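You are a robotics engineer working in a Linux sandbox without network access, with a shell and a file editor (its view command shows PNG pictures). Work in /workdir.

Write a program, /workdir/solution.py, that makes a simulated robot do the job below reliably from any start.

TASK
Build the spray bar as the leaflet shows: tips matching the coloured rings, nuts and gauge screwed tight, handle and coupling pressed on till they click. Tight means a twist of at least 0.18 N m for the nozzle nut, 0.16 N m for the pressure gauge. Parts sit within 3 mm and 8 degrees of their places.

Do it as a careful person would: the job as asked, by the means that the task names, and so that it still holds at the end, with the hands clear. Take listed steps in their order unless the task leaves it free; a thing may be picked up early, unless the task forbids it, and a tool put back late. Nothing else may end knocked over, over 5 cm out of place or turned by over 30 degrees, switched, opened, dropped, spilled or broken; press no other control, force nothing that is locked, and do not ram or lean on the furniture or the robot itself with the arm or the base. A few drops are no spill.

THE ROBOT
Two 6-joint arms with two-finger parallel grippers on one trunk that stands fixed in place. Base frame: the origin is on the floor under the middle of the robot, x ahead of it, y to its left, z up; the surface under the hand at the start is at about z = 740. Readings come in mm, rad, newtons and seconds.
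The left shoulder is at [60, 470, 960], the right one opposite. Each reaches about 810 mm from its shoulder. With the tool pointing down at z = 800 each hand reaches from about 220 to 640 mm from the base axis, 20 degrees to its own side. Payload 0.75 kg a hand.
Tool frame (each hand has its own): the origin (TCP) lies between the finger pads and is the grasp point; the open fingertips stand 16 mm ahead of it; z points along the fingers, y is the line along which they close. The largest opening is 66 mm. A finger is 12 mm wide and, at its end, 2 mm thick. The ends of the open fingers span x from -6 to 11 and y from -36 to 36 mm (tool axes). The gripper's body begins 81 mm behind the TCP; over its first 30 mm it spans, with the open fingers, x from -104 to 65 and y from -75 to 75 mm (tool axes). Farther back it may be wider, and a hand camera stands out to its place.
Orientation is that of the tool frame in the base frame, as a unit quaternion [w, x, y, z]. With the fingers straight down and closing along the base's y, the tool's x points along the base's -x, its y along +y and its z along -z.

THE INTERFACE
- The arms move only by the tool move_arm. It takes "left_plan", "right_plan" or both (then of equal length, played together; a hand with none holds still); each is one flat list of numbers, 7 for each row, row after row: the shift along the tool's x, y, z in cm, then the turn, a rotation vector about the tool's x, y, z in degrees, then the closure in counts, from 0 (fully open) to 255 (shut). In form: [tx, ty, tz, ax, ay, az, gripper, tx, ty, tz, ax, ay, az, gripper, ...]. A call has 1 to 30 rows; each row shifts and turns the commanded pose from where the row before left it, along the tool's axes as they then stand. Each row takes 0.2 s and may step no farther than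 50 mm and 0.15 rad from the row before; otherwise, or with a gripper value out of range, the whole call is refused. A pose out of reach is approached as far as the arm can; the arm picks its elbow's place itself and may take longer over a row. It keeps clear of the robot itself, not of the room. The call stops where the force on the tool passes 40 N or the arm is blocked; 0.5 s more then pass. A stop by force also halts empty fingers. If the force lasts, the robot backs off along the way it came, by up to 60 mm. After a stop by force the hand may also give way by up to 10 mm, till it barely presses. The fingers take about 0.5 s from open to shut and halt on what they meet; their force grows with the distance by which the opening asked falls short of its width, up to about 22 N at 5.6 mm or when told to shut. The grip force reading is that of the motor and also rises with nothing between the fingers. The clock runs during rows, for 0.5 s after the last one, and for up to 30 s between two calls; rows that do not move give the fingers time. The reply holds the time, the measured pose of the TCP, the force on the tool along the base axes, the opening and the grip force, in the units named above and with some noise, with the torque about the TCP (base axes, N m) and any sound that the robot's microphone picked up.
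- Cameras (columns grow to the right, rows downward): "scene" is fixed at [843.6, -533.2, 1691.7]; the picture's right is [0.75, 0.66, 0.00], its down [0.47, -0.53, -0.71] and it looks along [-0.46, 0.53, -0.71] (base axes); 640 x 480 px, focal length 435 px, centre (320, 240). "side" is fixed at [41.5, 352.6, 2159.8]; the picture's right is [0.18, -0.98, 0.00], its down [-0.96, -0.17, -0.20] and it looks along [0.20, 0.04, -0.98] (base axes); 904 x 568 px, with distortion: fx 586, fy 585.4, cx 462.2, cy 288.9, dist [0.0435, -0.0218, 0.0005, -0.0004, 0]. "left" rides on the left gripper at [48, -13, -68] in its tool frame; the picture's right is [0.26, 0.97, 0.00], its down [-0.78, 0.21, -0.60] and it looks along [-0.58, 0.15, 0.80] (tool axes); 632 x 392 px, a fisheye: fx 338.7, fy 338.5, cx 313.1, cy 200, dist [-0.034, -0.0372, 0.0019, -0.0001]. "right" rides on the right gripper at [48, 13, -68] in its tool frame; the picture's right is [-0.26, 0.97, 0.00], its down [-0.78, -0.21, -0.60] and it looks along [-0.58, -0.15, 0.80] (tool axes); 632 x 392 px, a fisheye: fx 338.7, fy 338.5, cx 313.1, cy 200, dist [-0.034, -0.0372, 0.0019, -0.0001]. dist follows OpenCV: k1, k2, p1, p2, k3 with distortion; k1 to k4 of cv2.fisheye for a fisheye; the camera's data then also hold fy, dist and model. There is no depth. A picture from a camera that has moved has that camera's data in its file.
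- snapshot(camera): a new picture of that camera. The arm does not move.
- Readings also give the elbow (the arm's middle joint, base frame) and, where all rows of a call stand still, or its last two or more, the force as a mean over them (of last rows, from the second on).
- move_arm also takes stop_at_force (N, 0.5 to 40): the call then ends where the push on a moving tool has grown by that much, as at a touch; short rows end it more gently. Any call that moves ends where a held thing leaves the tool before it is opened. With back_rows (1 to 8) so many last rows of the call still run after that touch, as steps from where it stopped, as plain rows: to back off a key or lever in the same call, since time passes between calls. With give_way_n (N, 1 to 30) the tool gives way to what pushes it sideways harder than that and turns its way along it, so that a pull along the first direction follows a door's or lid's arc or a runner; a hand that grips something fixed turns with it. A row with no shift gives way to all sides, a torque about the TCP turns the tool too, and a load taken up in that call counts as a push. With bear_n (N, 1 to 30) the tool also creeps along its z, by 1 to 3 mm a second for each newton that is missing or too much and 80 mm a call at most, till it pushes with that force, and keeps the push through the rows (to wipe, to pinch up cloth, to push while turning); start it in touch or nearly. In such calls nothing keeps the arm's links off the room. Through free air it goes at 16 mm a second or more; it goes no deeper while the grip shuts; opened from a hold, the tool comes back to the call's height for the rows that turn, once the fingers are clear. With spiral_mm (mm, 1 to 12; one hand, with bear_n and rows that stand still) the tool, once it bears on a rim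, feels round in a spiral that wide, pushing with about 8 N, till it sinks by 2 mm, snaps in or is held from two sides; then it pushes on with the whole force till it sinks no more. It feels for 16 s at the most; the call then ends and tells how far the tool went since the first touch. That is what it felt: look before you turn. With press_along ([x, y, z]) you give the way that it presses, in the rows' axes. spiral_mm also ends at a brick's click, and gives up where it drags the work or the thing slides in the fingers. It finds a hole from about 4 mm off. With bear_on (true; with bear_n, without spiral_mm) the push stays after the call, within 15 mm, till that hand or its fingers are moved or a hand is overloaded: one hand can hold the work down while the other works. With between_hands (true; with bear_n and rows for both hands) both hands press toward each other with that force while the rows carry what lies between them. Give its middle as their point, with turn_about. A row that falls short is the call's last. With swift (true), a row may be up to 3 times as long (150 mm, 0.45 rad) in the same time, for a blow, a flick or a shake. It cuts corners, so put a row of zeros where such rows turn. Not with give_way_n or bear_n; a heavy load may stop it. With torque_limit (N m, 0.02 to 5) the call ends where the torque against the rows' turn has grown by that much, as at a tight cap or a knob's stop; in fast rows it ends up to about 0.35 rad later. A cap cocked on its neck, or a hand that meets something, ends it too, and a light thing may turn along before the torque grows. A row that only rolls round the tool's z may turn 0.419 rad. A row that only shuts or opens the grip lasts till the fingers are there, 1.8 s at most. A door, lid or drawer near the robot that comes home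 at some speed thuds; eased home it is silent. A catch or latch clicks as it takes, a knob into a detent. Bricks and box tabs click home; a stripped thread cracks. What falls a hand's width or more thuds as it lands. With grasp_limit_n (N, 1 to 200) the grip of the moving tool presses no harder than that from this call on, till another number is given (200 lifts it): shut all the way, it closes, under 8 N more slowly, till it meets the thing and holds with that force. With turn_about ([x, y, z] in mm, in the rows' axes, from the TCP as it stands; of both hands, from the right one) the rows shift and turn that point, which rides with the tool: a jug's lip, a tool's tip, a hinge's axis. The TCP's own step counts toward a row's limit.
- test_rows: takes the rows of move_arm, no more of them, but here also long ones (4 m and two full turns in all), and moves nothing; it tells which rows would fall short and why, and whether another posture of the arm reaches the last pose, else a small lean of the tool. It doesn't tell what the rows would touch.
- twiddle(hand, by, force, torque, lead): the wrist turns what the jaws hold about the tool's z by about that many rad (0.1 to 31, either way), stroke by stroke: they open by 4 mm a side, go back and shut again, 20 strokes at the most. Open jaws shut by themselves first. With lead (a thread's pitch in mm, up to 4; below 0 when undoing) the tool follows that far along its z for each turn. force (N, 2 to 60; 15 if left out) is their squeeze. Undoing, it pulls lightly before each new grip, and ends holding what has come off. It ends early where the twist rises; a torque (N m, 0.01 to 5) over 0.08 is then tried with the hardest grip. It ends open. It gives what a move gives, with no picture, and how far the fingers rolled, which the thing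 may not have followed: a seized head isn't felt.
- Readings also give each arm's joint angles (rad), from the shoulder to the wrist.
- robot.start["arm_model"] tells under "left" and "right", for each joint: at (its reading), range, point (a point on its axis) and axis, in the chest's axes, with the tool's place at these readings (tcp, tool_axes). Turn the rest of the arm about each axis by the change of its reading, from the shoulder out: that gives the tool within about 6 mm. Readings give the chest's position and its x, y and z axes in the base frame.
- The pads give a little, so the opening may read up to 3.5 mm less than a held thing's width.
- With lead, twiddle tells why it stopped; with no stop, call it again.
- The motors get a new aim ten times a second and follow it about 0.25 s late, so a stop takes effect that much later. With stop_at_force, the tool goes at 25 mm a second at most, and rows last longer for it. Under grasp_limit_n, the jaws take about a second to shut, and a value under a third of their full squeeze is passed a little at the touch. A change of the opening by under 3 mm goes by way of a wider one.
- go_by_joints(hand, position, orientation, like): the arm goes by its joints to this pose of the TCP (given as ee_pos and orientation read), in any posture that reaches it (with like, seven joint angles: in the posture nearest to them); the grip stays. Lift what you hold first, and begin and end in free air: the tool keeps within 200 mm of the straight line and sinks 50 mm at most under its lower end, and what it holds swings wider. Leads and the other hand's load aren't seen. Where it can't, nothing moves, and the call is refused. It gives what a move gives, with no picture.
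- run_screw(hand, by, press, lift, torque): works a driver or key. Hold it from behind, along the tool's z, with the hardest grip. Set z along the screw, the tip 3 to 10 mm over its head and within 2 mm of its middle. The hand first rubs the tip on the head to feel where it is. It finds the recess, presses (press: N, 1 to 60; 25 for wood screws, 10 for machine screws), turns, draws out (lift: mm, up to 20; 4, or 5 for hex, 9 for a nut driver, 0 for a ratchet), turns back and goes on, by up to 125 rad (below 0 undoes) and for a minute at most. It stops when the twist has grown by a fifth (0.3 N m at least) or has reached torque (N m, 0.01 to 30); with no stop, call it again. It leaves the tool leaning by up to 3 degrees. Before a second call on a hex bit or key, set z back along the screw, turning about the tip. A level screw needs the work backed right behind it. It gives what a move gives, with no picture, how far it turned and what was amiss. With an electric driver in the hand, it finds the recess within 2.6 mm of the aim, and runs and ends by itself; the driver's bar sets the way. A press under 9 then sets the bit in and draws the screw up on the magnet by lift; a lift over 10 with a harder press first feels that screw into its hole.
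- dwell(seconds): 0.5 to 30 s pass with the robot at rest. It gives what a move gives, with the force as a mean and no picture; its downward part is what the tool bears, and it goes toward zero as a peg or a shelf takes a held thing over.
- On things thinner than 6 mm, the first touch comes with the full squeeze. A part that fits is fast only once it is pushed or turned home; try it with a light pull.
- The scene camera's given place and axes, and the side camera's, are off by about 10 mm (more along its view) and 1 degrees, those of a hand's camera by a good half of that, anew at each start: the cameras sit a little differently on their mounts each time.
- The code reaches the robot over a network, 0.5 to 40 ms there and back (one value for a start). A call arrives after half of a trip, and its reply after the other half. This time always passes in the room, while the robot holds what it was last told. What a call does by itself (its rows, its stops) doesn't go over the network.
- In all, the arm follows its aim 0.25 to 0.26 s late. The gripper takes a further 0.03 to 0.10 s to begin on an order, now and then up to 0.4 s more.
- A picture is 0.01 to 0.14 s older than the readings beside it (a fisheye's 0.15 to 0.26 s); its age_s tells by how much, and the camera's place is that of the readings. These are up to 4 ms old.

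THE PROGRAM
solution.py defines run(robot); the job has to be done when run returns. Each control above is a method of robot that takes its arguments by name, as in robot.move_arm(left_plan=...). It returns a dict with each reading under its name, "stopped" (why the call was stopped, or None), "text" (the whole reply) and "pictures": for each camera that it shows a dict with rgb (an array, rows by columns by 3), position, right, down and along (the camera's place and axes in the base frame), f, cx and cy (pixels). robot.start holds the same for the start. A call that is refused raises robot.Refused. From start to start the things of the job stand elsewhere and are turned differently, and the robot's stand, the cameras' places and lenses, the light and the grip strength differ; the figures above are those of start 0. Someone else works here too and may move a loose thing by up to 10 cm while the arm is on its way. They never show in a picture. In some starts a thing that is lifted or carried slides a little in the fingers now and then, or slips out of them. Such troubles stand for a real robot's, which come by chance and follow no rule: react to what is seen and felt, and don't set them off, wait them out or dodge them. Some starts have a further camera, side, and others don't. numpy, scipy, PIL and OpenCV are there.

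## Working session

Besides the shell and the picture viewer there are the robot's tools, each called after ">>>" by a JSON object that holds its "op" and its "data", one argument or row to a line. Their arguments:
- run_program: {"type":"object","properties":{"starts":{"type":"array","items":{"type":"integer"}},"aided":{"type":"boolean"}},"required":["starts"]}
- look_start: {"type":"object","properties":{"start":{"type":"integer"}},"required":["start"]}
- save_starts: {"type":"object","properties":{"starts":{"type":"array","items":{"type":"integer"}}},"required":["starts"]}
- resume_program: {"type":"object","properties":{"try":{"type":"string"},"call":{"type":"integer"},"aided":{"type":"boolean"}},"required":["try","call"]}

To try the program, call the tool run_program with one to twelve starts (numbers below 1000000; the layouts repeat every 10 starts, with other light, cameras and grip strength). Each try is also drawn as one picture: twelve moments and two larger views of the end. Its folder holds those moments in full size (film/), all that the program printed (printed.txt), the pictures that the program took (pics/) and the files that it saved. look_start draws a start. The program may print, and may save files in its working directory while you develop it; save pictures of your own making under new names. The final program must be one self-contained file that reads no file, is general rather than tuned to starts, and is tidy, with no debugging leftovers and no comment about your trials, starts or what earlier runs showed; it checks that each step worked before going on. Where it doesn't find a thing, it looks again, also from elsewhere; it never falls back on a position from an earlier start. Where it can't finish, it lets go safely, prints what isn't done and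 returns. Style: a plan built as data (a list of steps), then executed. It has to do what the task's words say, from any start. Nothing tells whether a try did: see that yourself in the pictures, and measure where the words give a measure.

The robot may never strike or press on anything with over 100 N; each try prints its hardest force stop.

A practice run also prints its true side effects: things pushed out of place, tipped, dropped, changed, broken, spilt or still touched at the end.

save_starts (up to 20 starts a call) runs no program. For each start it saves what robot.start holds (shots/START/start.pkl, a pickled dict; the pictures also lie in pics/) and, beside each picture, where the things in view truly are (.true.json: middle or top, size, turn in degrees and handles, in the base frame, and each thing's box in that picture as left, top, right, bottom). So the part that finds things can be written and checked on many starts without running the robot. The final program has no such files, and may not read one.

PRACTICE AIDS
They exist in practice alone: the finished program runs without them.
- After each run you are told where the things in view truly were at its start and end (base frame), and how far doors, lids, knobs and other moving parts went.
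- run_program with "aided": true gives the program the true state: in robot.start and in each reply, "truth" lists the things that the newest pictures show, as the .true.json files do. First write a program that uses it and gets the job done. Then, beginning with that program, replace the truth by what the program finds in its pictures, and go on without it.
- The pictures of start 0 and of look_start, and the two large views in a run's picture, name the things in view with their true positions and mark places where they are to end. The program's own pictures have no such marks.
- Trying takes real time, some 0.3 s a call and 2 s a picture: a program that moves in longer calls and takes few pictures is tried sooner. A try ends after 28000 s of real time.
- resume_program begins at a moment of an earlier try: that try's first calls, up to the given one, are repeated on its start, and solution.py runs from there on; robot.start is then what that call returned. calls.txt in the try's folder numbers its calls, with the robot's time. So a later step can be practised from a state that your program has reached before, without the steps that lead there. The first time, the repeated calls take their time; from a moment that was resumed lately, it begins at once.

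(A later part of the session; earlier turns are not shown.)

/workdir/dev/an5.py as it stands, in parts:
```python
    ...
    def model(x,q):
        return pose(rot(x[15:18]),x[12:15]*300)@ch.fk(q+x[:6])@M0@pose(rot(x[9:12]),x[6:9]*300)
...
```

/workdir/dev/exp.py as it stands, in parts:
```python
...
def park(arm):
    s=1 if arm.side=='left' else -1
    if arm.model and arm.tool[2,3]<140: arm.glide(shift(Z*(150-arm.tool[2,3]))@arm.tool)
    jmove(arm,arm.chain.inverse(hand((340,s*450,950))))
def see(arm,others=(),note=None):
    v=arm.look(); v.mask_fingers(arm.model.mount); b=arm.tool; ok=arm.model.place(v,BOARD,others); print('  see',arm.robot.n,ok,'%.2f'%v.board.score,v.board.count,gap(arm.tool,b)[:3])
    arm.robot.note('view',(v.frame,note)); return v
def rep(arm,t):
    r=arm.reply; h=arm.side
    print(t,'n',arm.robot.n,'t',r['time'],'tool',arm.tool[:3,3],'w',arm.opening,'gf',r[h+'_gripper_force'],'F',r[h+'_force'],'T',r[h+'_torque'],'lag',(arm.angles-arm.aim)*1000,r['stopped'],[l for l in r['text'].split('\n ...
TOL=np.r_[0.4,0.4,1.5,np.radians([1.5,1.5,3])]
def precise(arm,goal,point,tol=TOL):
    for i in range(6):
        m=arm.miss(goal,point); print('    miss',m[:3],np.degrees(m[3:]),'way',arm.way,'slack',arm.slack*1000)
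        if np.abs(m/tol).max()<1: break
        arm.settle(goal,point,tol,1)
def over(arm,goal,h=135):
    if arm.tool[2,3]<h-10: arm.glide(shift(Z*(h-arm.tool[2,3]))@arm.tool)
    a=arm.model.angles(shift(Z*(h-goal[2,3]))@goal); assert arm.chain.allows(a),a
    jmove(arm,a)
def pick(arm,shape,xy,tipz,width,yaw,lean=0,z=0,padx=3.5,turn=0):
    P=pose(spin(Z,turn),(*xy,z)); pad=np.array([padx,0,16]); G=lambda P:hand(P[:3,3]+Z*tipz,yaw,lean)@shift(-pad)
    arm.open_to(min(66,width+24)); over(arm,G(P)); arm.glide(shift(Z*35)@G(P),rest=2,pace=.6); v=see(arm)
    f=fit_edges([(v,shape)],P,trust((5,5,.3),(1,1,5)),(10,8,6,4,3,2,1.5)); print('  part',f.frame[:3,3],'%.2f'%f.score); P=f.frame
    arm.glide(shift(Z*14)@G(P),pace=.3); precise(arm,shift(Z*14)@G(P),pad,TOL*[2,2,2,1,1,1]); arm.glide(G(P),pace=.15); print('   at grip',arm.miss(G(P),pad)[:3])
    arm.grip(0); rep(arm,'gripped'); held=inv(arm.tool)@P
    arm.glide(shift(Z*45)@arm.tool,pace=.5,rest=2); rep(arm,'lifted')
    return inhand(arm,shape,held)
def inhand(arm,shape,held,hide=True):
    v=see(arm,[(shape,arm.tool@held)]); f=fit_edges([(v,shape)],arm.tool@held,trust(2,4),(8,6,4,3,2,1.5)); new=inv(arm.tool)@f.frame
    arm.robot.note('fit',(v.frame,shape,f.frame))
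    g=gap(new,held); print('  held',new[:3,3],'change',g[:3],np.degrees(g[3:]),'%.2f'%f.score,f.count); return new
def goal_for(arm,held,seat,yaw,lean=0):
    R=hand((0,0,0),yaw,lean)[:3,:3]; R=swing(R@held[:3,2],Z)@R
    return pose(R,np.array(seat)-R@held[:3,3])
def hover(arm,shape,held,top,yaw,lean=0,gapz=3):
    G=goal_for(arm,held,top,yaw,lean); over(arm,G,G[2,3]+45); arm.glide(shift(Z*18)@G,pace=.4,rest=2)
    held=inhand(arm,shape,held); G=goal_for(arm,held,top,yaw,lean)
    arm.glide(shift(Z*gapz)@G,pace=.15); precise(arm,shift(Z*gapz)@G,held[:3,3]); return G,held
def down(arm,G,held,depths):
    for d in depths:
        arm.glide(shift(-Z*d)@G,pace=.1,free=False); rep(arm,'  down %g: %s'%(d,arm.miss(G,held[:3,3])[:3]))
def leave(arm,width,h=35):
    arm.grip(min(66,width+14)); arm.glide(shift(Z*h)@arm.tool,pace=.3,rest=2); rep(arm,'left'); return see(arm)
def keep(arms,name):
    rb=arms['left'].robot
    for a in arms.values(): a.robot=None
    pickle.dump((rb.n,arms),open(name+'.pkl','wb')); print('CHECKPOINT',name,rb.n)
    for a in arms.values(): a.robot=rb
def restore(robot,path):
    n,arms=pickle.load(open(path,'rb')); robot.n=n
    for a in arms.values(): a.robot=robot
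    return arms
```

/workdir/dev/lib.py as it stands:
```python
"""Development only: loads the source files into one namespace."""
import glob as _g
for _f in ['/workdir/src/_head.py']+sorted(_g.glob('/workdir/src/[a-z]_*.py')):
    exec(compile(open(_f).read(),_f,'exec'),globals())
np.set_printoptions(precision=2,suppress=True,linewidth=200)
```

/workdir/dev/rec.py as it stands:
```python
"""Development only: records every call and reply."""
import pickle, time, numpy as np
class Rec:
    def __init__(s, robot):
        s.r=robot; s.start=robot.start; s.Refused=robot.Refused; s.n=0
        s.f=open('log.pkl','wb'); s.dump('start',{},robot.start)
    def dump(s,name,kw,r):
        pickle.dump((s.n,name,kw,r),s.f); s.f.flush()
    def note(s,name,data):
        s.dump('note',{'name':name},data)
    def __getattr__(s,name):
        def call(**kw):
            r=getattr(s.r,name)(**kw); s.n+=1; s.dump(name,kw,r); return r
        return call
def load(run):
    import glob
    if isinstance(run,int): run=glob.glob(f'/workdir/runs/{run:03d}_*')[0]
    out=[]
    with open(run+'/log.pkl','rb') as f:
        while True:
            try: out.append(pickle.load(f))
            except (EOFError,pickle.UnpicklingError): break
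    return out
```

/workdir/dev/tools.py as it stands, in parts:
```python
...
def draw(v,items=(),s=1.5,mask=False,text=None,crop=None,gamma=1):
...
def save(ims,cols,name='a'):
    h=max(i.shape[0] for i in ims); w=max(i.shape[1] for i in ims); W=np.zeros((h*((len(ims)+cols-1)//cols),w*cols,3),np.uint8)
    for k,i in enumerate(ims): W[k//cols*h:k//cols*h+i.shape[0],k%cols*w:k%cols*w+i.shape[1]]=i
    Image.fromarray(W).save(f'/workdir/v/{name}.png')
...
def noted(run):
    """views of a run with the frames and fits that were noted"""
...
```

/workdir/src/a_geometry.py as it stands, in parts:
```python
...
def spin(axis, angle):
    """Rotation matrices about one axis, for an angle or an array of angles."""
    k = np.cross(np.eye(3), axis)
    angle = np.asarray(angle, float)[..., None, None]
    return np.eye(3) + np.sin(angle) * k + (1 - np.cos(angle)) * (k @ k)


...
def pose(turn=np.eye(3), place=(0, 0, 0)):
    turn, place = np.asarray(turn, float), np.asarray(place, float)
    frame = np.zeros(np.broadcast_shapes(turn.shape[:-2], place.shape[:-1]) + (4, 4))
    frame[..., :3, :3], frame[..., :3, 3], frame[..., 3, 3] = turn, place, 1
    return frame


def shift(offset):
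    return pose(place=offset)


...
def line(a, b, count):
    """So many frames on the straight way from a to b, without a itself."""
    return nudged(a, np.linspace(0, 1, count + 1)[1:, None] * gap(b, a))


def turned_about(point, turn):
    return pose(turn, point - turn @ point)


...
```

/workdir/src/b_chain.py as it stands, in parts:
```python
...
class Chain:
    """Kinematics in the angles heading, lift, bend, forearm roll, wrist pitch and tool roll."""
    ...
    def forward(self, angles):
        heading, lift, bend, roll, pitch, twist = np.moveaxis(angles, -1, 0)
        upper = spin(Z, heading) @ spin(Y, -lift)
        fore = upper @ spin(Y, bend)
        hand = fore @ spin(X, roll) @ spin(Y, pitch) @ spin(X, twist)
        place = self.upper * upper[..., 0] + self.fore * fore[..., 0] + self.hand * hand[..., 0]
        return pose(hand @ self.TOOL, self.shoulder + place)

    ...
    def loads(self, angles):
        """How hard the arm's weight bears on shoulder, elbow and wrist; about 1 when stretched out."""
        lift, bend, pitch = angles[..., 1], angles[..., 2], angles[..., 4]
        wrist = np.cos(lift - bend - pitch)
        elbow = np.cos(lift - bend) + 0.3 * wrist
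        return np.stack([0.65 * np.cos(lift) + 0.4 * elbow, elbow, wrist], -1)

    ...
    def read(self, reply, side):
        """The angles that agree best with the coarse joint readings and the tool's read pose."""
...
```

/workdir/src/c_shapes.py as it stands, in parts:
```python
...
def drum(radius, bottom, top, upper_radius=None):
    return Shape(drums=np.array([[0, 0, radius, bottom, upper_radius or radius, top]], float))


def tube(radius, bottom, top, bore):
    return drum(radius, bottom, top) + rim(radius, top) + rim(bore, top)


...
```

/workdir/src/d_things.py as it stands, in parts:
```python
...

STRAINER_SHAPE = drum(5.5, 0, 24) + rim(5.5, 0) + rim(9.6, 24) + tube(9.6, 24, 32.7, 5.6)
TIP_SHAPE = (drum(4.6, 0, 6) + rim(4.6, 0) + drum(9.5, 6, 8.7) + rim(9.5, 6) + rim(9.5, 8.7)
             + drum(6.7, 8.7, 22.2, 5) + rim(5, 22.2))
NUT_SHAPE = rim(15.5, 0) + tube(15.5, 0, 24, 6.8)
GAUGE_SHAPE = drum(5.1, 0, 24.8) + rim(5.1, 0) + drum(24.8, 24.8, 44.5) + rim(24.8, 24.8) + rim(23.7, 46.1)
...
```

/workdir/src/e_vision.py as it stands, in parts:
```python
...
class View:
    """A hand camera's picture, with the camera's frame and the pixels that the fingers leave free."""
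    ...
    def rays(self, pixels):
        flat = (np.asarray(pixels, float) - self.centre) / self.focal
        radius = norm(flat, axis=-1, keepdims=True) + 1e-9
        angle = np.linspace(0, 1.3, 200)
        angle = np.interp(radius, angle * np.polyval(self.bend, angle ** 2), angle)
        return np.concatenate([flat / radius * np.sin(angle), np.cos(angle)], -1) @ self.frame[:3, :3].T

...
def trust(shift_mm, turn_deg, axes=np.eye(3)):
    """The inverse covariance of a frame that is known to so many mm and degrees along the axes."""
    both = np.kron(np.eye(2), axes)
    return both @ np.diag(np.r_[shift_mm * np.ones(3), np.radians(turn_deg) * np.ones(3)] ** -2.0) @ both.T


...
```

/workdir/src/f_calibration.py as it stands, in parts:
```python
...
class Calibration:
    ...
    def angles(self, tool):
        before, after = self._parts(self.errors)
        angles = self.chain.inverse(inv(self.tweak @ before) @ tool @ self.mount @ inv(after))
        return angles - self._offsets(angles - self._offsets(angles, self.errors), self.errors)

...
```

>>> {"op": "resume_program", "data": {
  "try": "007_start0",
  "call": 18
}}

```text
start 0: the program ran to its end; ended at 137 s after 47 calls; force stops 0; side effects: none; picture: runs/010_start0/film.png
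truly, at the start (base frame, mm): nozzle strainer middle [283.0, -54.0, 764.0], turned 147.0 degrees; red spray tip middle [304.0, -131.0, 759.0], turned 51.0 degrees; nozzle strainer middle [382.0, 194.0, 764.0], turned -36.0 degrees; yellow spray tip middle [574.0, -7.0, 759.0], turned 126.0 degrees; nozzle strainer middle [304.0, 0.0, 764.0], turned -163.0 degrees; blue spray tip middle [574.0, -271.0, 759.0], turned 57.0 degrees; nozzle strainer middle [542.0, 161.0, 764.0], turned -89.0 degrees; yellow spray tip middle [562.0, -218.0, 759.0], turned 41.0 degrees; nozzle strainer middle [292.0, 83.0, 764.0], turned -167.0 degrees; red spray tip middle [387.0, -360.0, 759.0], turned 129.0 degrees; nozzle nut middle [358.0, 342.0, 760.0], turned -151.0 degrees; nozzle nut middle [517.0, 264.0, 760.0], turned 13.0 degrees; nozzle nut middle [649.0, 256.0, 752.0], turned -41.0 degrees; nozzle nut middle [274.0, 265.0, 760.0], turned -24.0 degrees; nozzle nut middle [639.0, 164.0, 752.0], turned 27.0 degrees; pressure gauge middle [317.0, -405.0, 771.0], turned 141.0 degrees
truly, at the end (base frame, mm): nozzle strainer middle [283.0, -54.0, 764.0], turned 147.0 degrees; red spray tip middle [304.0, -131.0, 759.0], turned 51.0 degrees; nozzle strainer middle [382.0, 194.0, 764.0], turned -36.0 degrees; yellow spray tip middle [574.0, -7.0, 759.0], turned 126.0 degrees; nozzle strainer middle [304.0, 0.0, 764.0], turned -163.0 degrees; blue spray tip middle [574.0, -271.0, 759.0], turned 57.0 degrees; nozzle strainer middle [542.0, 161.0, 764.0], turned -89.0 degrees; yellow spray tip middle [562.0, -218.0, 759.0], turned 41.0 degrees; nozzle strainer middle [292.0, 83.0, 764.0], turned -167.0 degrees; red spray tip middle [387.0, -360.0, 759.0], turned 129.0 degrees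; nozzle nut middle [358.0, 342.0, 760.0], turned -151.0 degrees; nozzle nut middle [517.0, 264.0, 760.0], turned 13.0 degrees; nozzle nut middle [649.0, 256.0, 752.0], turned -41.0 degrees; nozzle nut middle [274.0, 265.0, 760.0], turned -24.0 degrees; nozzle nut middle [639.0, 164.0, 752.0], turned 27.0 degrees; pressure gauge middle [317.0, -405.0, 771.0], turned 141.0 degrees
big 1.1 s mean [-0.99  0.04 -0.61 -0.3  -3.16 -3.7   3.51  6.61 -0.92] sd [1.24 1.22 1.02 3.15 2.55 5.78 1.69 4.21 3.68]
[[ 0.03 -0.05 -2.63  0.4  -0.08 -0.95 -0.3  -3.12 -2.23]
 [-0.7   0.83  0.69 -0.41 -2.65 -0.45  0.13  1.36  1.57]
 [ 0.98  1.01 -2.24 -0.32 -0.67 -0.92 -0.92 -0.65 -1.71]]
slow 2.3 s mean [-2.83  0.24 -3.41  1.89 -3.5   5.4   4.25 -0.38 -0.17] sd [0.68 0.54 0.95 1.16 1.93 2.43 3.34 2.83 2.78]
[[-2.44 -1.74 -3.64 -3.55 -2.26 -3.35 -2.04 -3.42 -3.04]
 [-0.01  0.75 -0.12  0.18  1.03  0.13  0.19  0.87 -0.84]
 [-2.76 -2.52 -4.86 -4.25 -2.72 -2.98 -2.29 -3.39 -4.9 ]]
rest 2.1 s mean [-3.11 -0.04 -2.18  0.94  0.62  8.49  6.17 -0.95  0.41] sd [0.68 0.58 0.76 1.27 2.24 3.05 1.59 2.48 2.49]
[[-4.27 -3.82 -3.33 -2.71 -2.71 -1.74 -3.22 -2.84 -3.32]
 [-0.16  0.9   0.35  0.35 -0.48 -0.41  0.32 -1.22 -0.03]
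 [-1.99 -3.73 -2.6  -2.5  -2.54 -1.6  -1.38 -2.23 -1.03]]
saf 3.8 s mean [-3.08  0.01 -1.88  0.36  1.32  8.71  7.6  -1.14 -2.38] sd [0.47 0.59 1.11 1.2  3.28 5.5  2.12 4.39 1.29]
[[-2.63 -2.19 -2.79 -2.76 -3.36 -3.55 -3.39 -3.54 -3.53]
 [ 0.28 -1.02 -0.    1.14 -0.14  0.44  0.24 -0.6  -0.25]
 [-1.52 -0.28 -1.7  -1.72 -1.35 -0.9  -2.93 -4.28 -2.25]]
swift 1.5 s mean [-3.27  0.69 -1.21  1.3  -0.71  2.72  8.31  4.89 -1.5 ] sd [0.78 0.49 0.69 1.65 2.85 4.7  1.61 3.71 2.4 ]
[[-3.15 -4.59 -3.42 -2.38 -2.62 -4.18 -3.46 -2.03 -3.57]
 [-0.44  0.99  0.7   0.46  0.64  1.41  0.46  1.07  0.88]
 [-0.79 -0.75 -1.73 -2.23 -0.71 -2.47 -0.58 -0.69 -0.93]]
```

```bash
cd /workdir; cat > src/g_arm.py <<'E'
# ---------------------------------------------------------------- moving one arm

class Arm:
    """Drives a soft arm in the board's frame, taking up the slack that friction leaves in each joint."""

    SLACK = np.array([2.5, 15.0, 9.0, 3.0, 3.5, 3.0]) / 1000     # half of each joint's dead band
    SAG = np.array([0.0, -20.0, 2.0, 0.0, 0.0, 0.0]) / 1000

    def __init__(self, robot, side):
        self.robot, self.side = robot, side
        self.chain = Chain(robot.start, side)
        self.model = None
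        self.closure = 0.0
        self._read(robot.start)
        self._forget_aim(np.zeros(6))

    @property
    def tool(self):
        return self.model.tool(self.angles)

    def _read(self, reply):
        self.reply = reply
        self.angles = self.chain.read(reply, self.side)
        self.opening = reply[self.side + "_width"]

    def _forget_aim(self, way):
        self.way = way
        self.aim = self.angles - self._lag(self.angles, way)

    def _lag(self, angles, way):
        """How far joints that last moved this way come to rest from their aim."""
        load = np.ones_like(angles)
        load[..., 1] = self.chain.loads(angles)[..., 0].clip(0.3)
        return (self.SAG - way * self.SLACK) * load

    def look(self):
        picture = self.robot.snapshot(camera=self.side)["pictures"][self.side]
        return View(picture, self.angles, self.opening)

    def send(self, aims, rest=0, **options):
        """Plays one row for each of the aims, and some still ones. Returns why it stopped, or None."""
        frames = self.chain.forward(np.array([self.aim, *aims] + [aims[-1]] * rest))
        steps = gap(inv(frames[:-1]) @ frames[1:], np.eye(4))
        rows = np.column_stack([steps[:, :3] / 10, np.degrees(steps[:, 3:]), np.full(len(steps), self.closure)])
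        for chunk in np.array_split(rows, -(-len(rows) // 30)):
            self._read(self.robot.move_arm(**{self.side + "_plan": chunk.round(5).ravel().tolist()}, **options))
            if self.reply["stopped"]:
                self._forget_aim(np.zeros(6))
                return self.reply["stopped"]
        self.aim = aims[-1]
        return None

    def follow(self, path, pace=1.0, rest=0, gain=1.0, **options):
        """Goes through a dense list of angles and slows down at its end; pace 1 is about 220 mm a second."""
        path = np.vstack([self.angles, path])
        moves = np.diff(path, axis=0)
        moving = np.ptp(path, axis=0) > 6e-4
        ways = [np.sign(moves[np.argmax(np.abs(moves) > 2e-5, 0), range(6)])]
        for move in moves:
            ways.append(np.where(np.abs(move) > 2e-5, np.sign(move), ways[-1]))
        aims = np.where(moving, path - self._lag(path, np.array(ways)), self.aim)
        frames = self.chain.forward(aims)
        steps = gap(frames[1:], frames[:-1])
        length = np.r_[0, np.cumsum(np.maximum(norm(steps[:, :3], axis=1) / 46, norm(steps[:, 3:], axis=1) / 0.138))]
        shares = np.r_[np.ones(int(length[-1] / pace + 0.2)), 0.6, 0.25]
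        times = np.r_[0, np.cumsum(shares)] / shares.sum() * length[-1]
        rows = np.column_stack([np.interp(times, length, aim) for aim in aims.T])
        stopped = self.send(rows, rest, **options)
        if not stopped:
            self.way = np.where(moving, ways[-1], self.way)
            self.aim = self.aim + gain * moving * (self.angles - self._lag(self.angles, self.way) - self.aim)
        return stopped

    def straight(self, start, goal):
        step = gap(goal, start)
        return self.model.angles(line(start, goal, 2 + int(norm(step[:3]) / 4 + norm(step[3:]) / 0.03)))

    def glide(self, goal, **options):
        return self.follow(self.straight(self.tool, goal), **options)

    def miss(self, goal, point):
        """How far a point on the tool is from where it would be with the tool at the goal."""
        return gap(self.tool @ shift(point), goal @ shift(point))

    def open_to(self, width):
        self.closure = float(np.clip(255 * (1 - width / 66), 0, 255))

    def grip(self, width, **options):
        self.open_to(width)
        return self.send([self.aim], **options)
E
python3 - <<'E'
import re
s=open('/workdir/dev/exp.py').read()
a=s.index('TOL='); b=s.index('def over')
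s=s[:a]+s[b:]
s=s.replace("arm.glide(shift(Z*14)@G(P),pace=.3); precise(arm,shift(Z*14)@G(P),pad,TOL*[2,2,2,1,1,1]); arm.glide(G(P),pace=.15)","arm.glide(shift(Z*14)@G(P),pace=.3); print('   above',arm.miss(G(P),pad)[:3]); arm.glide(G(P),pace=.15)")
s=s.replace("arm.glide(shift(Z*gapz)@G,pace=.15); precise(arm,shift(Z*gapz)@G,held[:3,3]); return G,held","arm.glide(shift(Z*gapz)@G,pace=.15); print('   hover',arm.miss(G,held[:3,3])[:3]); return G,held")
s=s.replace("free=False","gain=0")
s=s.replace("    arm.grip(min(66,width+14)); arm.glide(shift(Z*h)","    arm.open_to(min(66,width+14)); arm.send([arm.aim+1e-4],2); rep(arm,'opened'); arm.glide(shift(Z*h)")
s=s.replace("trust(2,4)","trust((1.5,.3,.7),(.5,2,.5),arm.tool[:3,:3])")
s=s.replace("if not l.startswith(('left','right','time','chest'))","if not l.startswith(('left_','right_','time','chest')) and 'joints allow' not in l")
s+='''
def bear(arm,G,held,n=8,rows=1,**k):
    t=arm.reply['time']; arm.send([arm.aim]*rows,bear_n=n,press_along=(-Z@arm.tool[:3,:3]).round(4).tolist(),**k); arm._forget_aim(np.zeros(6))
    rep(arm,'  bear %.1fs: %s'%(arm.reply['time']-t,arm.miss(G,held[:3,3])[:3]))
'''
open('/workdir/dev/exp.py','w').write(s)
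s=open('/workdir/src/d_things.py').read()
s=s.replace("STRAINER_SHAPE = drum(5.5, 0, 24) + rim(5.5, 0) + rim(9.6, 24) + tube(9.6, 24, 32.7, 5.6)","STRAINER_SHAPE = drum(5.5, 0, 22) + rim(5.5, 0) + rim(9.6, 22) + tube(9.6, 22, 32.7, 6.5)")
open('/workdir/src/d_things.py','w').write(s)
E
cat > solution.py <<'E'
import sys; sys.path.insert(0,'/workdir/dev')
from exp import *
def run(robot):
    robot=Rec(robot); arms=restore(robot,'/workdir/runs/007_start0/c0.pkl'); L,R=arms.values()
    for a in (L,R): a._forget_aim(np.zeros(6))
    held=pick(R,STRAINER_SHAPE,(-187,31),24.5,19,45)
    G,held=hover(R,STRAINER_SHAPE,held,(2.5,-70,78),35)
    bear(R,G,held,8,spiral_mm=4); inhand(R,STRAINER_SHAPE,held); leave(R,19); keep(arms,'c1')
    held=pick(R,TIP_SHAPE,(92,-133),7,13,30)
    G,held=hover(R,TIP_SHAPE,held,(0,-70,89),35)
    bear(R,G,held,8,spiral_mm=4); inhand(R,TIP_SHAPE,held); leave(R,13); keep(arms,'c2')
E
```

```text
(no output)
```

>>> {"op": "resume_program", "data": {
  "try": "007_start0",
  "call": 18
}}

```text
start 0: the program ran to its end; ended at 98 s after 36 calls; force stops 0; side effects: none; picture: runs/011_start0/film.png
truly, at the start (base frame, mm): nozzle strainer middle [283.0, -54.0, 764.0], turned 147.0 degrees; red spray tip middle [304.0, -131.0, 759.0], turned 51.0 degrees; nozzle strainer middle [382.0, 194.0, 764.0], turned -36.0 degrees; yellow spray tip middle [574.0, -7.0, 759.0], turned 126.0 degrees; nozzle strainer middle [304.0, 0.0, 764.0], turned -163.0 degrees; blue spray tip middle [574.0, -271.0, 759.0], turned 57.0 degrees; nozzle strainer middle [542.0, 161.0, 764.0], turned -89.0 degrees; yellow spray tip middle [562.0, -218.0, 759.0], turned 41.0 degrees; nozzle strainer middle [292.0, 83.0, 764.0], turned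 -167.0 degrees; red spray tip middle [387.0, -360.0, 759.0], turned 129.0 degrees; nozzle nut middle [358.0, 342.0, 760.0], turned -151.0 degrees; nozzle nut middle [517.0, 264.0, 760.0], turned 13.0 degrees; nozzle nut middle [649.0, 256.0, 752.0], turned -41.0 degrees; nozzle nut middle [274.0, 265.0, 760.0], turned -24.0 degrees; nozzle nut middle [639.0, 164.0, 752.0], turned 27.0 degrees; pressure gauge middle [317.0, -405.0, 771.0], turned 141.0 degrees
truly, at the end (base frame, mm): nozzle strainer middle [470.0, -154.0, 818.0], turned 127.0 degrees; red spray tip middle [304.0, -131.0, 759.0], turned 51.0 degrees; nozzle strainer middle [382.0, 194.0, 764.0], turned -36.0 degrees; yellow spray tip middle [574.0, -7.0, 759.0], turned 126.0 degrees; nozzle strainer middle [304.0, 0.0, 764.0], turned -163.0 degrees; blue spray tip middle [574.0, -271.0, 759.0], turned 57.0 degrees; nozzle strainer middle [542.0, 161.0, 764.0], turned -89.0 degrees; yellow spray tip middle [469.0, -154.0, 840.0], turned 38.0 degrees; nozzle strainer middle [292.0, 83.0, 764.0], turned -167.0 degrees; red spray tip middle [387.0, -360.0, 759.0], turned 129.0 degrees; nozzle nut middle [358.0, 342.0, 760.0], turned -151.0 degrees; nozzle nut middle [517.0, 264.0, 760.0], turned 13.0 degrees; nozzle nut middle [649.0, 256.0, 752.0], turned -41.0 degrees; nozzle nut middle [274.0, 265.0, 760.0], turned -24.0 degrees; nozzle nut middle [639.0, 164.0, 752.0], turned 27.0 degrees; pressure gauge middle [317.0, -405.0, 771.0], turned 141.0 degrees
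 0.44 43
   hover [ 0.18 -1.09  0.58]
  bear 4.2s: [  3.17   4.28 -11.05] n 32 t 56.6 tool [  6.48 -65.14 104.76] w 17.8 gf 22.0 F [3.3, 3.1, 3.1] T [0.06, -0.18, 0.03] lag [  0.   -17.64   2.     0.     0.     0.  ] stopped in row 1 (right hand): it sank and bears again, or is held from two sides; the commanded pose is now the measured one ['the right tool went since the first touch: [-0.8, 1.1, -9.7]', 'stopped in row 1 (right hand): it sank and bears again, or is held from two sides; the commanded pose is now the measured one']
  see 33 True 0.67 355 [-0.06 -0.    0.05]
  held [ 1.4  -0.39 38.1 ] change [-0.38 -0.09  0.31] [-0.52 -0.92 -0.01] 0.35 42
opened n 34 t 58.0 tool [  6.34 -65.13 104.81] w 33.0 gf 0.1 F [4.5, 4.0, 0.5] T [-0.27, 0.23, -0.02] lag [ -0.   -17.63   2.09  -0.07  -0.03  -0.05] None []
left n 35 t 59.9 tool [  6.22 -65.11 135.92] w 33.0 gf 0.0 F [0.3, 0.5, -7.1] T [0.17, -0.31, 0.02] lag [ -0.37 -30.7   11.    -0.09  -3.5   -3.  ] None []
  see 36 True 0.69 354 [-0.27  0.05 -0.36]
CHECKPOINT c1 36
  see 39 False 0.00 0 [0.37 0.13 0.01]
  part [  92.96 -132.91    0.15] 0.50
   above [ 0.7  -0.49 13.86]
   at grip [-0.08 -0.54 -0.25]
gripped n 42 t 67.5 tool [  95.15 -131.83   21.11] w 17.6 gf 22.2 F [0.5, 0.1, 4.9] T [-0.11, 0.19, 0.06] lag [-2.27 -8.16 -7.14 -2.48  3.93 -2.98] None []
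lifted n 43 t 69.4 tool [  95.58 -131.49   62.91] w 17.6 gf 22.4 F [4.2, 2.0, -7.2] T [0.05, -0.32, 0.05] lag [ -2.42 -33.93  11.    -2.86  -3.5   -3.15] None []
  see 44 False 0.00 0 [0. 0. 0.]
  held [ 4.13 -0.1  20.26] change [ 1.67 -0.26 -0.7 ] [0.   1.57 0.  ] 0.43 31
  see 48 True 0.68 523 [-0.13 -0.05  0.2 ]
  held [ 4.26 -0.19 20.46] change [ 0.14 -0.09  0.2 ] [ 0.17  0.72 -0.  ] 0.42 31
   hover [0.43 0.14 2.78]
  bear 17.7s: [ 1.19  0.9  -5.98] n 50 t 93.5 tool [  4.05 -67.27 103.64] w 17.6 gf 21.8 F [4.2, 4.3, 12.7] T [-0.33, 0.44, 0.05] lag [  0.   -17.41   2.     0.     0.     0.  ] None ['the right tool went since the first touch: [-0.1, 0.5, -0.2]']
  see 51 True 0.64 345 [-0.19  0.04  0.11]
  held [ 3.74 -0.36 20.86] change [-0.52 -0.18  0.4 ] [-0.23 -1.22  0.  ] 0.47 31
opened n 52 t 95.7 tool [  4.19 -67.23 102.61] w 26.7 gf 0.1 F [3.7, 1.1, 4.8] T [-0.24, 0.24, 0.05] lag [ -0.74 -16.93   7.25   0.72  -9.45  -0.72] None []
left n 53 t 97.7 tool [  2.38 -68.68 125.29] w 26.7 gf 0.0 F [3.0, 2.1, -6.6] T [0.19, -0.32, 0.02] lag [ -1.36 -30.24  11.     3.    -3.5   -3.  ] None []
  see 54 True 0.66 363 [ 0.11 -0.01 -0.38]
CHECKPOINT c2 54
```

```bash
cd /workdir/dev; head -12 ../runs/011_start0/printed.txt | cut -c1-250; cat > show.py <<'E'
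from tools import *
run=sys.argv[1]; ns=[int(a) for a in sys.argv[2].split(',')] if len(sys.argv)>2 else None; r=int(sys.argv[3]) if len(sys.argv)>3 else 70
V=[v for v in noted(run) if not ns or v.n in ns]; ims=[]
for v in V:
    c=np.array([313+(8 if v.h=='right' else -8),165.]); P=v.eye+v.rays(c)*100
    ims.append(draw(v,v.items,s=200/r,crop=(P,r),text=str(v.n)))
save(ims,min(4,len(ims)))
E
python3 show.py 011_start0 25,29,31,33,36,39,44,48,51,54,21 90
```

```text
  see 21 True 0.80 256 [ 0.02 -0.29 -0.12]
  part [-187.06   31.1     0.17] 0.64
   above [ 2.    1.47 15.03]
   at grip [-0.98 -0.59 -1.76]
gripped n 24 t 43.7 tool [-185.92   33.34   38.12] w 17.8 gf 22.3 F [-0.3, 0.8, 6.6] T [-0.2, 0.03, 0.02] lag [-2.73 -5.86 -7.26  1.02  2.12 -3.43] None []
lifted n 25 t 45.6 tool [-185.09   34.5    82.44] w 17.8 gf 22.4 F [-0.7, -1.3, -7.0] T [0.28, -0.22, 0.02] lag [ -3.36 -28.2   11.     3.    -3.5   -3.  ] None []
  see 26 True 0.80 231 [-0.39 -0.34 -0.77]
  held [ 0.19 -0.54 38.32] change [-1.92  0.42  0.36] [ 0.55 -3.09  0.03] 0.36 43
  see 30 True 0.72 535 [-0.08 -0.28  1.37]
  held [ 1.78 -0.3  37.79] change [ 1.59  0.24 -0.54] [0.36 2.34 0.01] 0.44 43
   hover [ 0.18 -1.09  0.58]
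  bear 4.2s: [  3.17   4.28 -11.05] n 32 t 56.6 tool [  6.48 -65.14 104.76] w 17.8 gf 22.0 F [3.3, 3.1, 3.1] T [0.06, -0.18, 0.03] lag [  0.   -17.64   2.     0.     0.     0.  ] stopped in row 1 (right hand): it sank and bears again, or is held from
```

View /workdir/v/a.png

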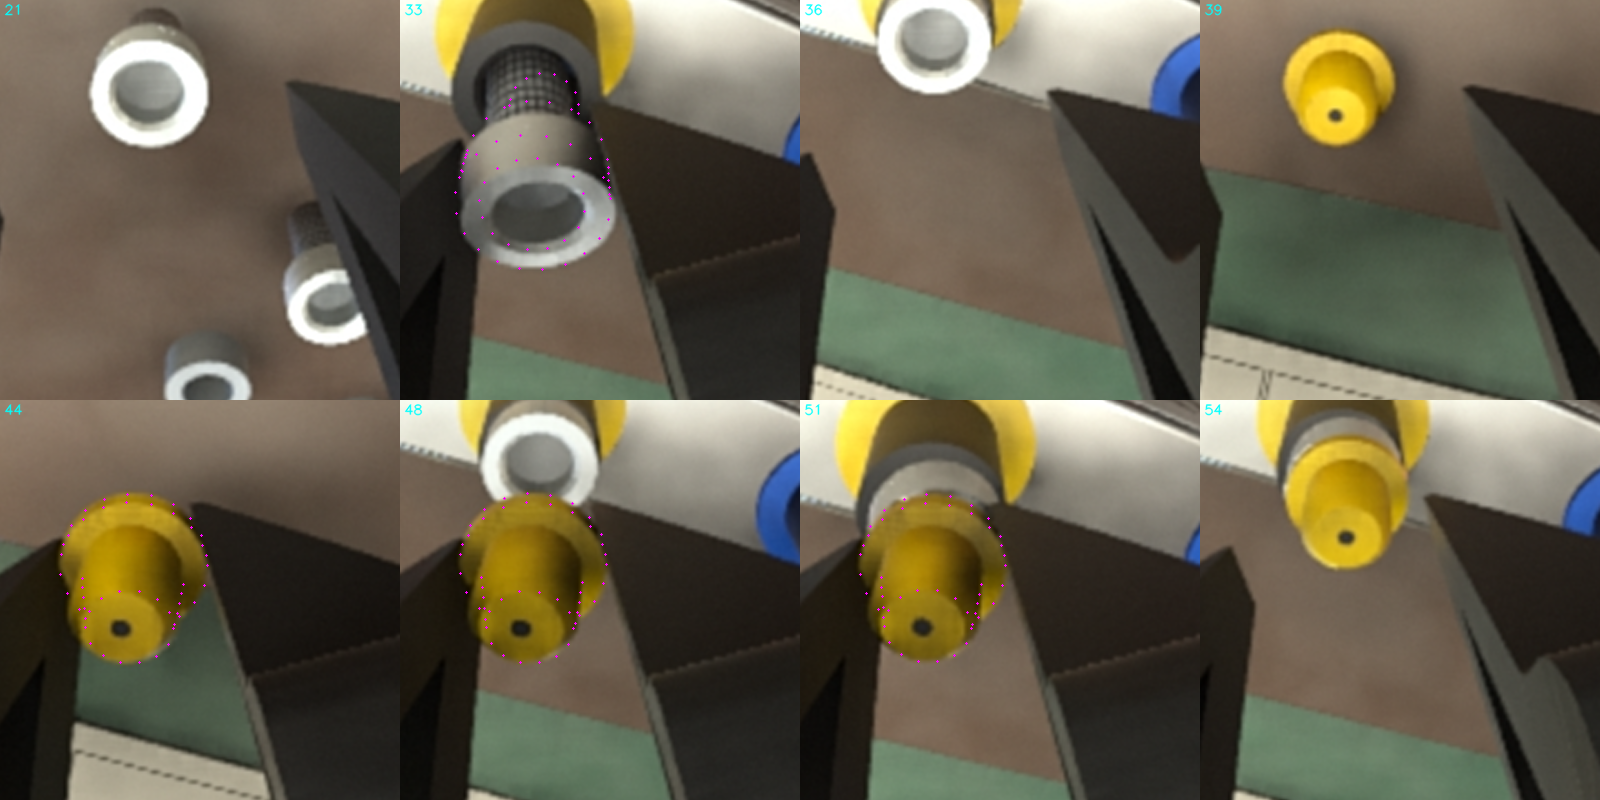

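```bash
cd /workdir; python3 - <<'E'
s=open('/workdir/src/d_things.py').read()
s=s.replace("STRAINER_SHAPE = drum(5.5, 0, 22) + rim(5.5, 0) + rim(9.6, 22) + tube(9.6, 22, 32.7, 6.5)","STRAINER_SHAPE = drum(5.5, 0, 24) + rim(5.5, 0) + rim(9.6, 24) + tube(9.5, 24, 32.7, 6.5)")
open('/workdir/src/d_things.py','w').write(s)
s=open('/workdir/dev/exp.py').read()
s+='''
def put(arm,held,xy,yaw,width):
    G=goal_for(arm,held,(*xy,0),yaw); over(arm,G); arm.glide(shift(Z*12)@G,pace=.6); arm.glide(G,pace=.15); leave(arm,width)
def twid(arm,**k):
    t=arm.reply['time']; a=arm.angles; arm._read(arm.robot.twiddle(hand=arm.side,**k)); arm._forget_aim(np.zeros(6)); arm.open_to(arm.opening); rep(arm,'twiddle %.1fs'%(arm.reply['time']-t)); print('   angles',a,arm.angles)
'''
open('/workdir/dev/exp.py','w').write(s)
E
cat > solution.py <<'E'
import sys; sys.path.insert(0,'/workdir/dev')
from exp import *
def run(robot):
    robot=Rec(robot); arms=restore(robot,'/workdir/runs/011_start0/c2.pkl'); L,R=arms.values()
    held=pick(R,GAUGE_SHAPE,(-153,-320),24,50,20,padx=0)
    G,held=hover(R,GAUGE_SHAPE,held,(0,-215,66),25)
    down(R,G,held,(4,9,14,19)); inhand(R,GAUGE_SHAPE,held); keep(arms,'c3')
    twid(R,by=6.28,lead=1.5,torque=0.25); see(R); twid(R,by=25,lead=1.5,torque=0.25); see(R); leave(R,50); park(R); keep(arms,'c4')
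    held=pick(L,NUT_SHAPE,(-196,350),5,31,-60,padx=0); put(L,held,(-190,40),-60,31); park(L)
    held=pick(R,NUT_SHAPE,(-190,40),5,31,50,padx=0)
    G,held=hover(R,NUT_SHAPE,held,(0,-70,103),35)
    down(R,G,held,(10,20,26,31,36)); inhand(R,NUT_SHAPE,held); keep(arms,'c5')
    twid(R,by=6.28,lead=1.5,torque=0.3); see(R); twid(R,by=25,lead=1.5,torque=0.3); see(R); leave(R,31); keep(arms,'c6')
E
```

```text
(no output)
```

>>> {"op": "resume_program", "data": {
  "try": "011_start0",
  "call": 54
}}

```text
start 0: the program ran to its end; ended at 380 s after 70 calls; force stops 0; side effects: none; picture: runs/012_start0/film.png
truly, at the start (base frame, mm): nozzle strainer middle [283.0, -54.0, 764.0], turned 147.0 degrees; red spray tip middle [304.0, -131.0, 759.0], turned 51.0 degrees; nozzle strainer middle [382.0, 194.0, 764.0], turned -36.0 degrees; yellow spray tip middle [574.0, -7.0, 759.0], turned 126.0 degrees; nozzle strainer middle [304.0, 0.0, 764.0], turned -163.0 degrees; blue spray tip middle [574.0, -271.0, 759.0], turned 57.0 degrees; nozzle strainer middle [542.0, 161.0, 764.0], turned -89.0 degrees; yellow spray tip middle [562.0, -218.0, 759.0], turned 41.0 degrees; nozzle strainer middle [292.0, 83.0, 764.0], turned -167.0 degrees; red spray tip middle [387.0, -360.0, 759.0], turned 129.0 degrees; nozzle nut middle [358.0, 342.0, 760.0], turned -151.0 degrees; nozzle nut middle [517.0, 264.0, 760.0], turned 13.0 degrees; nozzle nut middle [649.0, 256.0, 752.0], turned -41.0 degrees; nozzle nut middle [274.0, 265.0, 760.0], turned -24.0 degrees; nozzle nut middle [639.0, 164.0, 752.0], turned 27.0 degrees; pressure gauge middle [317.0, -405.0, 771.0], turned 141.0 degrees
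truly, at the end (base frame, mm): nozzle strainer middle [470.0, -154.0, 818.0], turned 127.0 degrees; red spray tip middle [304.0, -131.0, 759.0], turned 51.0 degrees; nozzle strainer middle [382.0, 194.0, 764.0], turned -36.0 degrees; yellow spray tip middle [574.0, -7.0, 759.0], turned 126.0 degrees; nozzle strainer middle [304.0, 0.0, 764.0], turned -163.0 degrees; blue spray tip middle [574.0, -271.0, 759.0], turned 57.0 degrees; nozzle strainer middle [542.0, 161.0, 764.0], turned -89.0 degrees; yellow spray tip middle [470.0, -155.0, 840.0], turned 38.0 degrees; nozzle strainer middle [292.0, 83.0, 764.0], turned -167.0 degrees; red spray tip middle [387.0, -360.0, 759.0], turned 129.0 degrees; nozzle nut middle [358.0, 342.0, 760.0], turned -151.0 degrees; nozzle nut middle [517.0, 264.0, 760.0], turned 13.0 degrees; nozzle nut middle [649.0, 256.0, 752.0], turned -41.0 degrees; nozzle nut middle [470.0, -155.0, 831.0], turned 100.0 degrees; nozzle nut middle [639.0, 164.0, 752.0], turned 27.0 degrees; pressure gauge middle [470.0, -300.0, 828.0], turned -78.0 degrees
7  0.2  -0.23]
  held [-2.62 -0.03 18.08] change [ 0.16 -0.69 -0.26] [-0.31  0.46 -0.  ] 0.54 45
  see 110 True 0.61 397 [ 0.4  -0.25  0.51]
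  held [-2.7  -0.13 18.21] change [-0.08 -0.1   0.13] [ 0.12 -0.04  0.  ] 0.56 45
   hover [-0.2   0.31  3.45]
  down 10: [  0.18  -0.69 -10.74] n 112 t 282.7 tool [ -1.98 -72.14 110.49] w 29.2 gf 21.6 F [2.2, 2.0, 3.9] T [-0.2, 0.25, 0.01] lag [ 0.64 -5.52 -6.53  4.56  3.48 -4.75] None []
  down 20: [  0.03  -0.42 -21.31] n 113 t 284.2 tool [ -2.08 -71.84  99.93] w 29.2 gf 21.8 F [3.0, 1.6, 3.3] T [-0.21, 0.3, 0.01] lag [ -4.17  -8.93 -10.73   5.51   7.48  -3.16] None []
  down 26: [ -0.27  -0.44 -26.91] n 114 t 285.5 tool [ -2.35 -71.82  94.33] w 29.2 gf 22.3 F [2.1, 0.8, 4.2] T [-0.19, 0.28, 0.0] lag [ -3.41  -9.41 -13.08   4.41  11.86  -1.63] None []
  down 31: [ -0.2   -0.19 -29.88] n 115 t 286.9 tool [ -2.27 -71.58  91.36] w 29.2 gf 22.3 F [2.7, 0.5, 7.4] T [-0.24, 0.28, -0.03] lag [ -3.27  -7.42 -16.75   4.67  17.84   0.22] None []
  down 36: [  0.02  -0.2  -30.08] n 116 t 288.2 tool [ -2.09 -71.59  91.15] w 29.2 gf 21.7 F [-2.6, -1.5, 14.4] T [-0.27, 0.4, 0.01] lag [ -3.12   0.27 -19.92   3.51  27.1   -4.51] None []
  see 117 True 0.62 132 [-0.34 -0.04 -0.05]
  held [-3.15 -0.08 18.21] change [-0.45  0.06 -0.  ] [ 0.24 -0.22  0.  ] 0.54 45
CHECKPOINT c5 117
twiddle 55.7s n 118 t 343.9 tool [  1.29 -68.51  76.65] w 28.3 gf 13.0 F [-5.0, -1.9, 2.5] T [0.17, -0.25, 0.1] lag [  0.   -17.85   2.     0.     0.     0.  ] the arm has no room for the strokes ['fingers rolled: 2.67', 'strokes: 5', 'stopped: the arm has no room for the strokes']
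   angles [0.66 0.69 1.09 0.   1.16 0.05] [0.66 0.63 1.03 0.01 1.18 2.89]
  see 119 True 0.55 320 [0.52 0.37 0.14]
twiddle 33.2s n 120 t 377.1 tool [  0.66 -69.44  76.33] w 27.7 gf 12.8 F [1.6, 1.3, 0.4] T [-0.2, 0.15, 0.1] lag [  0.   -17.81   2.     0.     0.     0.  ] the arm has no room for the strokes ['fingers rolled: 1.239', 'strokes: 4', 'stopped: the arm has no room for the strokes']
   angles [0.66 0.63 1.03 0.01 1.18 2.89] [0.66 0.63 1.04 0.01 1.18 2.77]
  see 121 True 0.58 311 [-0.11  0.09 -0.31]
opened n 122 t 378.5 tool [  0.81 -69.18  75.5 ] w 44.7 gf 0.1 F [7.7, 5.4, 0.1] T [-0.24, 0.23, 0.05] lag [ -0.06 -18.05   3.42  -0.32  -4.19   4.66] None []
left n 123 t 380.4 tool [  0.02 -69.78 106.6 ] w 44.7 gf 0.1 F [2.1, 1.4, -7.4] T [0.1, -0.29, 0.05] lag [ -0.51 -30.92  11.    -0.23  -3.5   -3.  ] None []
  see 124 True 0.63 375 [-0.27  0.1  -0.19]
CHECKPOINT c6 124
```

```bash
cd /workdir; cat runs/012_start0/printed.txt | sed 's/lag \[[^]]*\]//' | cut -c1-420
```

```text
  see 58 True 0.72 96 [0.62 0.26 0.01]
  part [-153.34 -320.01   -0.27] 0.72
   above [ 0.4  -0.79 13.99]
   at grip [-0.38  0.86 -0.06]
gripped n 61 t 107.5 tool [-153.35 -319.11   39.56] w 48.5 gf 22.4 F [-1.9, -1.9, 7.2] T [0.03, -0.1, -0.04]  None []
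lifted n 62 t 109.5 tool [-154.32 -318.54   82.85] w 48.5 gf 22.2 F [0.0, -0.7, -8.5] T [0.02, -0.28, 0.03]  None []
  see 63 True 0.73 89 [ 0.43 -0.1  -0.34]
  held [ 0.69 -0.54 40.52] change [0.47 0.32 0.69] [ 0.37  0.93 -0.01] 0.49 46
  see 67 True 0.69 78 [-0.47 -0.14  0.29]
  held [ 0.08 -0.37 41.04] change [-0.62  0.17  0.51] [-0.13 -0.43  0.  ] 0.64 46
   hover [1.25 0.02 3.29]
  down 4: [-0.69  0.19 -4.56] n 69 t 117.2 tool [  -1.09 -214.72  102.47] w 48.5 gf 21.8 F [-1.1, -1.4, 4.0] T [-0.14, 0.28, 0.03]  None []
  down 9: [-0.66  0.   -8.92] n 70 t 118.5 tool [  -0.92 -214.88   98.12] w 48.5 gf 21.8 F [1.2, 0.9, 6.5] T [-0.19, 0.42, 0.01]  None []
  down 14: [-0.37  0.08 -9.13] n 71 t 119.8 tool [  -0.69 -214.85   97.91] w 48.5 gf 22.2 F [-2.2, -0.9, 13.8] T [-0.21, 0.49, 0.03]  None []
  down 19: [ 0.37  0.12 -9.95] n 72 t 121.3 tool [  -0.08 -214.85   97.09] w 48.5 gf 21.5 F [-5.4, -1.1, 20.1] T [-0.31, 0.42, 0.02]  None []
  see 73 True 0.77 57 [-0.01  0.07  0.56]
  held [ 0.48 -0.44 40.87] change [ 0.4  -0.07 -0.17] [ 0.11  0.69 -0.  ] 0.69 46
CHECKPOINT c3 73
twiddle 64.8s n 74 t 186.1 tool [   3.02 -214.31   67.6 ] w 65.9 gf 0.0 F [0.4, 0.2, 3.0] T [-0.2, 0.26, 0.05]  None ['fingers rolled: 4.032', 'strokes: 5']
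   angles [ 0.4   0.93  1.49  0.    0.97 -0.04] [0.39 0.85 1.48 0.02 0.92 2.53]
  see 75 True 0.48 244 [ 0.2  -0.38 -0.36]
twiddle 44.2s n 76 t 230.3 tool [   8.02 -208.8   107.28] w 65.9 gf 0.1 F [-3.8, -1.6, -2.2] T [0.08, -0.33, 0.04]  the force on the tool changed by as much as was asked; the commanded pose is now the measured one ['stopped: the force on the tool changed by as much as was asked; the commanded pose is now the measured one', 'fingers rolled: 0.122', 'strokes: 1']
   angles [0.39 0.85 1.48 0.02 0.92 2.53] [0.4  0.89 1.39 0.01 1.07 0.73]
  see 77 True 0.52 145 [ 0.86 -0.79 -0.28]
opened n 78 t 231.5 tool [   8.76 -209.31  107.13] w 65.9 gf 0.0 F [-0.6, -0.7, -0.7] T [0.09, -0.09, -0.06]  None []
left n 79 t 233.4 tool [  10.02 -208.2   141.19] w 65.9 gf 0.2 F [1.2, -0.4, -7.1] T [0.18, -0.27, 0.0]  None []
  see 80 True 0.52 142 [-0.58  0.72 -0.38]
CHECKPOINT c4 81
  see 84 True 0.75 240 [ 0.11  0.1  -0.11]
  part [-196.19  350.19    0.47] 0.65
   above [ 0.49 -0.53 15.01]
   at grip [ 0.69  0.99 -0.12]
gripped n 87 t 244.5 tool [-196.7   351.95   20.52] w 29.6 gf 22.1 F [2.2, -2.6, 4.9] T [0.22, 0.12, 0.01]  None []
lifted n 88 t 246.4 tool [-194.64  352.83   64.61] w 29.6 gf 21.8 F [-0.5, -0.1, -7.2] T [-0.18, -0.15, 0.05]  None []
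  see 89 True 0.71 152 [-0.06 -0.07 -0.06]
  held [-0.64 -0.09 19.26] change [ 1.13  0.31 -0.79] [ 0.52  0.71 -0.01] 0.49 45
opened n 94 t 255.3 tool [-190.09   43.46   17.07] w 44.7 gf 0.1 F [-6.0, 13.3, 3.2] T [-0.25, 0.02, 0.01]  None []
left n 95 t 257.2 tool [-189.62   41.66   49.15] w 44.7 gf 0.1 F [0.1, -2.0, -6.7] T [-0.15, -0.19, -0.03]  None []
  see 96 True 0.79 319 [-0.24 -0.14 -0.35]
  see 101 True 0.82 261 [-0.06 -0.25  0.25]
  part [-188.86   41.43    0.3 ] 0.49
   above [ 0.08  1.13 14.58]
   at grip [-1.11 -2.01 -1.44]
gripped n 104 t 272.1 tool [-190.13   39.03   18.65] w 29.2 gf 21.8 F [1.8, 4.8, 8.4] T [-0.41, 0.21, 0.08]  None []
lifted n 105 t 274.0 tool [-189.23   39.57   61.85] w 29.2 gf 22.4 F [0.1, -0.3, -7.5] T [0.3, -0.16, -0.01]  None []
  see 106 True 0.79 197 [-0.47  0.2  -0.23]
  held [-2.62 -0.03 18.08] change [ 0.16 -0.69 -0.26] [-0.31  0.46 -0.  ] 0.54 45
  see 110 True 0.61 397 [ 0.4  -0.25  0.51]
  held [-2.7  -0.13 18.21] change [-0.08 -0.1   0.13] [ 0.12 -0.04  0.  ] 0.56 45
   hover [-0.2   0.31  3.45]
  down 10: [  0.18  -0.69 -10.74] n 112 t 282.7 tool [ -1.98 -72.14 110.49] w 29.2 gf 21.6 F [2.2, 2.0, 3.9] T [-0.2, 0.25, 0.01]  None []
  down 20: [  0.03  -0.42 -21.31] n 113 t 284.2 tool [ -2.08 -71.84  99.93] w 29.2 gf 21.8 F [3.0, 1.6, 3.3] T [-0.21, 0.3, 0.01]  None []
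  down 26: [ -0.27  -0.44 -26.91] n 114 t 285.5 tool [ -2.35 -71.82  94.33] w 29.2 gf 22.3 F [2.1, 0.8, 4.2] T [-0.19, 0.28, 0.0]  None []
  down 31: [ -0.2   -0.19 -29.88] n 115 t 286.9 tool [ -2.27 -71.58  91.36] w 29.2 gf 22.3 F [2.7, 0.5, 7.4] T [-0.24, 0.28, -0.03]  None []
  down 36: [  0.02  -0.2  -30.08] n 116 t 288.2 tool [ -2.09 -71.59  91.15] w 29.2 gf 21.7 F [-2.6, -1.5, 14.4] T [-0.27, 0.4, 0.01]  None []
  see 117 True 0.62 132 [-0.34 -0.04 -0.05]
  held [-3.15 -0.08 18.21] change [-0.45  0.06 -0.  ] [ 0.24 -0.22  0.  ] 0.54 45
CHECKPOINT c5 117
twiddle 55.7s n 118 t 343.9 tool [  1.29 -68.51  76.65] w 28.3 gf 13.0 F [-5.0, -1.9, 2.5] T [0.17, -0.25, 0.1]  the arm has no room for the strokes ['fingers rolled: 2.67', 'strokes: 5', 'stopped: the arm has no room for the strokes']
   angles [0.66 0.69 1.09 0.   1.16 0.05] [0.66 0.63 1.03 0.01 1.18 2.89]
  see 119 True 0.55 320 [0.52 0.37 0.14]
twiddle 33.2s n 120 t 377.1 tool [  0.66 -69.44  76.33] w 27.7 gf 12.8 F [1.6, 1.3, 0.4] T [-0.2, 0.15, 0.1]  the arm has no room for the strokes ['fingers rolled: 1.239', 'strokes: 4', 'stopped: the arm has no room for the strokes']
   angles [0.66 0.63 1.03 0.01 1.18 2.89] [0.66 0.63 1.04 0.01 1.18 2.77]
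  see 121 True 0.58 311 [-0.11  0.09 -0.31]
opened n 122 t 378.5 tool [  0.81 -69.18  75.5 ] w 44.7 gf 0.1 F [7.7, 5.4, 0.1] T [-0.24, 0.23, 0.05]  None []
left n 123 t 380.4 tool [  0.02 -69.78 106.6 ] w 44.7 gf 0.1 F [2.1, 1.4, -7.4] T [0.1, -0.29, 0.05]  None []
  see 124 True 0.63 375 [-0.27  0.1  -0.19]
CHECKPOINT c6 124
```

```bash
cd /workdir; cat >> dev/exp.py <<'E'
def turn_test(arm,axis,width,n,step=0.3,limit=0.6):
    axis=np.array([*axis,0.]); total=0
    for i in range(n):
        if arm.angles[5]+step>2.9:
            arm._forget_aim(np.zeros(6)) if False else None
            T=arm.tool; arm.open_to(min(66,width+14)); arm.follow([arm.angles+1e-3*Z[[0,2,0,0,0,0]]],rest=1)
            arm.follow(arm.model.angles(np.array([turned_about(axis,spin(Z,a))@T for a in np.linspace(0,4.5,60)]))); arm.grip(0); rep(arm,'regrip')
        cmd=arm.model.tool(arm.aim); a0=arm.angles[5]
        T=pose(spin(Z,-step)@cmd[:3,:3],cmd[:3,3]); off=arm.tool[:3,3]-axis; T[:3,3]+=spin(Z,-step)@off-off-Z*step*0.25
        arm.send(list(arm.model.angles(line(cmd,T,3)))); total+=arm.angles[5]-a0; r=arm.reply; h=arm.side
        print('%.2f'%total,arm.tool[:3,3],r[h+'_force'],r[h+'_torque'],'twist lag %.0f'%((arm.angles-arm.aim)[5]*1000),arm.opening,[l for l in r['text'].split('\n') if not l.startswith(('left_','right_','time','chest')) and 'joints allow' not in l])
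        if abs(r[h+'_torque'][2])>limit: break
E
cat > solution.py <<'E'
import sys; sys.path.insert(0,'/workdir/dev')
from exp import *
def run(robot):
    robot=Rec(robot); arms=restore(robot,'/workdir/runs/012_start0/c5.pkl'); L,R=arms.values()
    R.glide(shift(-Z*1.5)@R.tool,pace=.1,gain=0)
    turn_test(R,(0,-70),31,50,limit=1.5); see(R)
E
```

```text
(no output)
```

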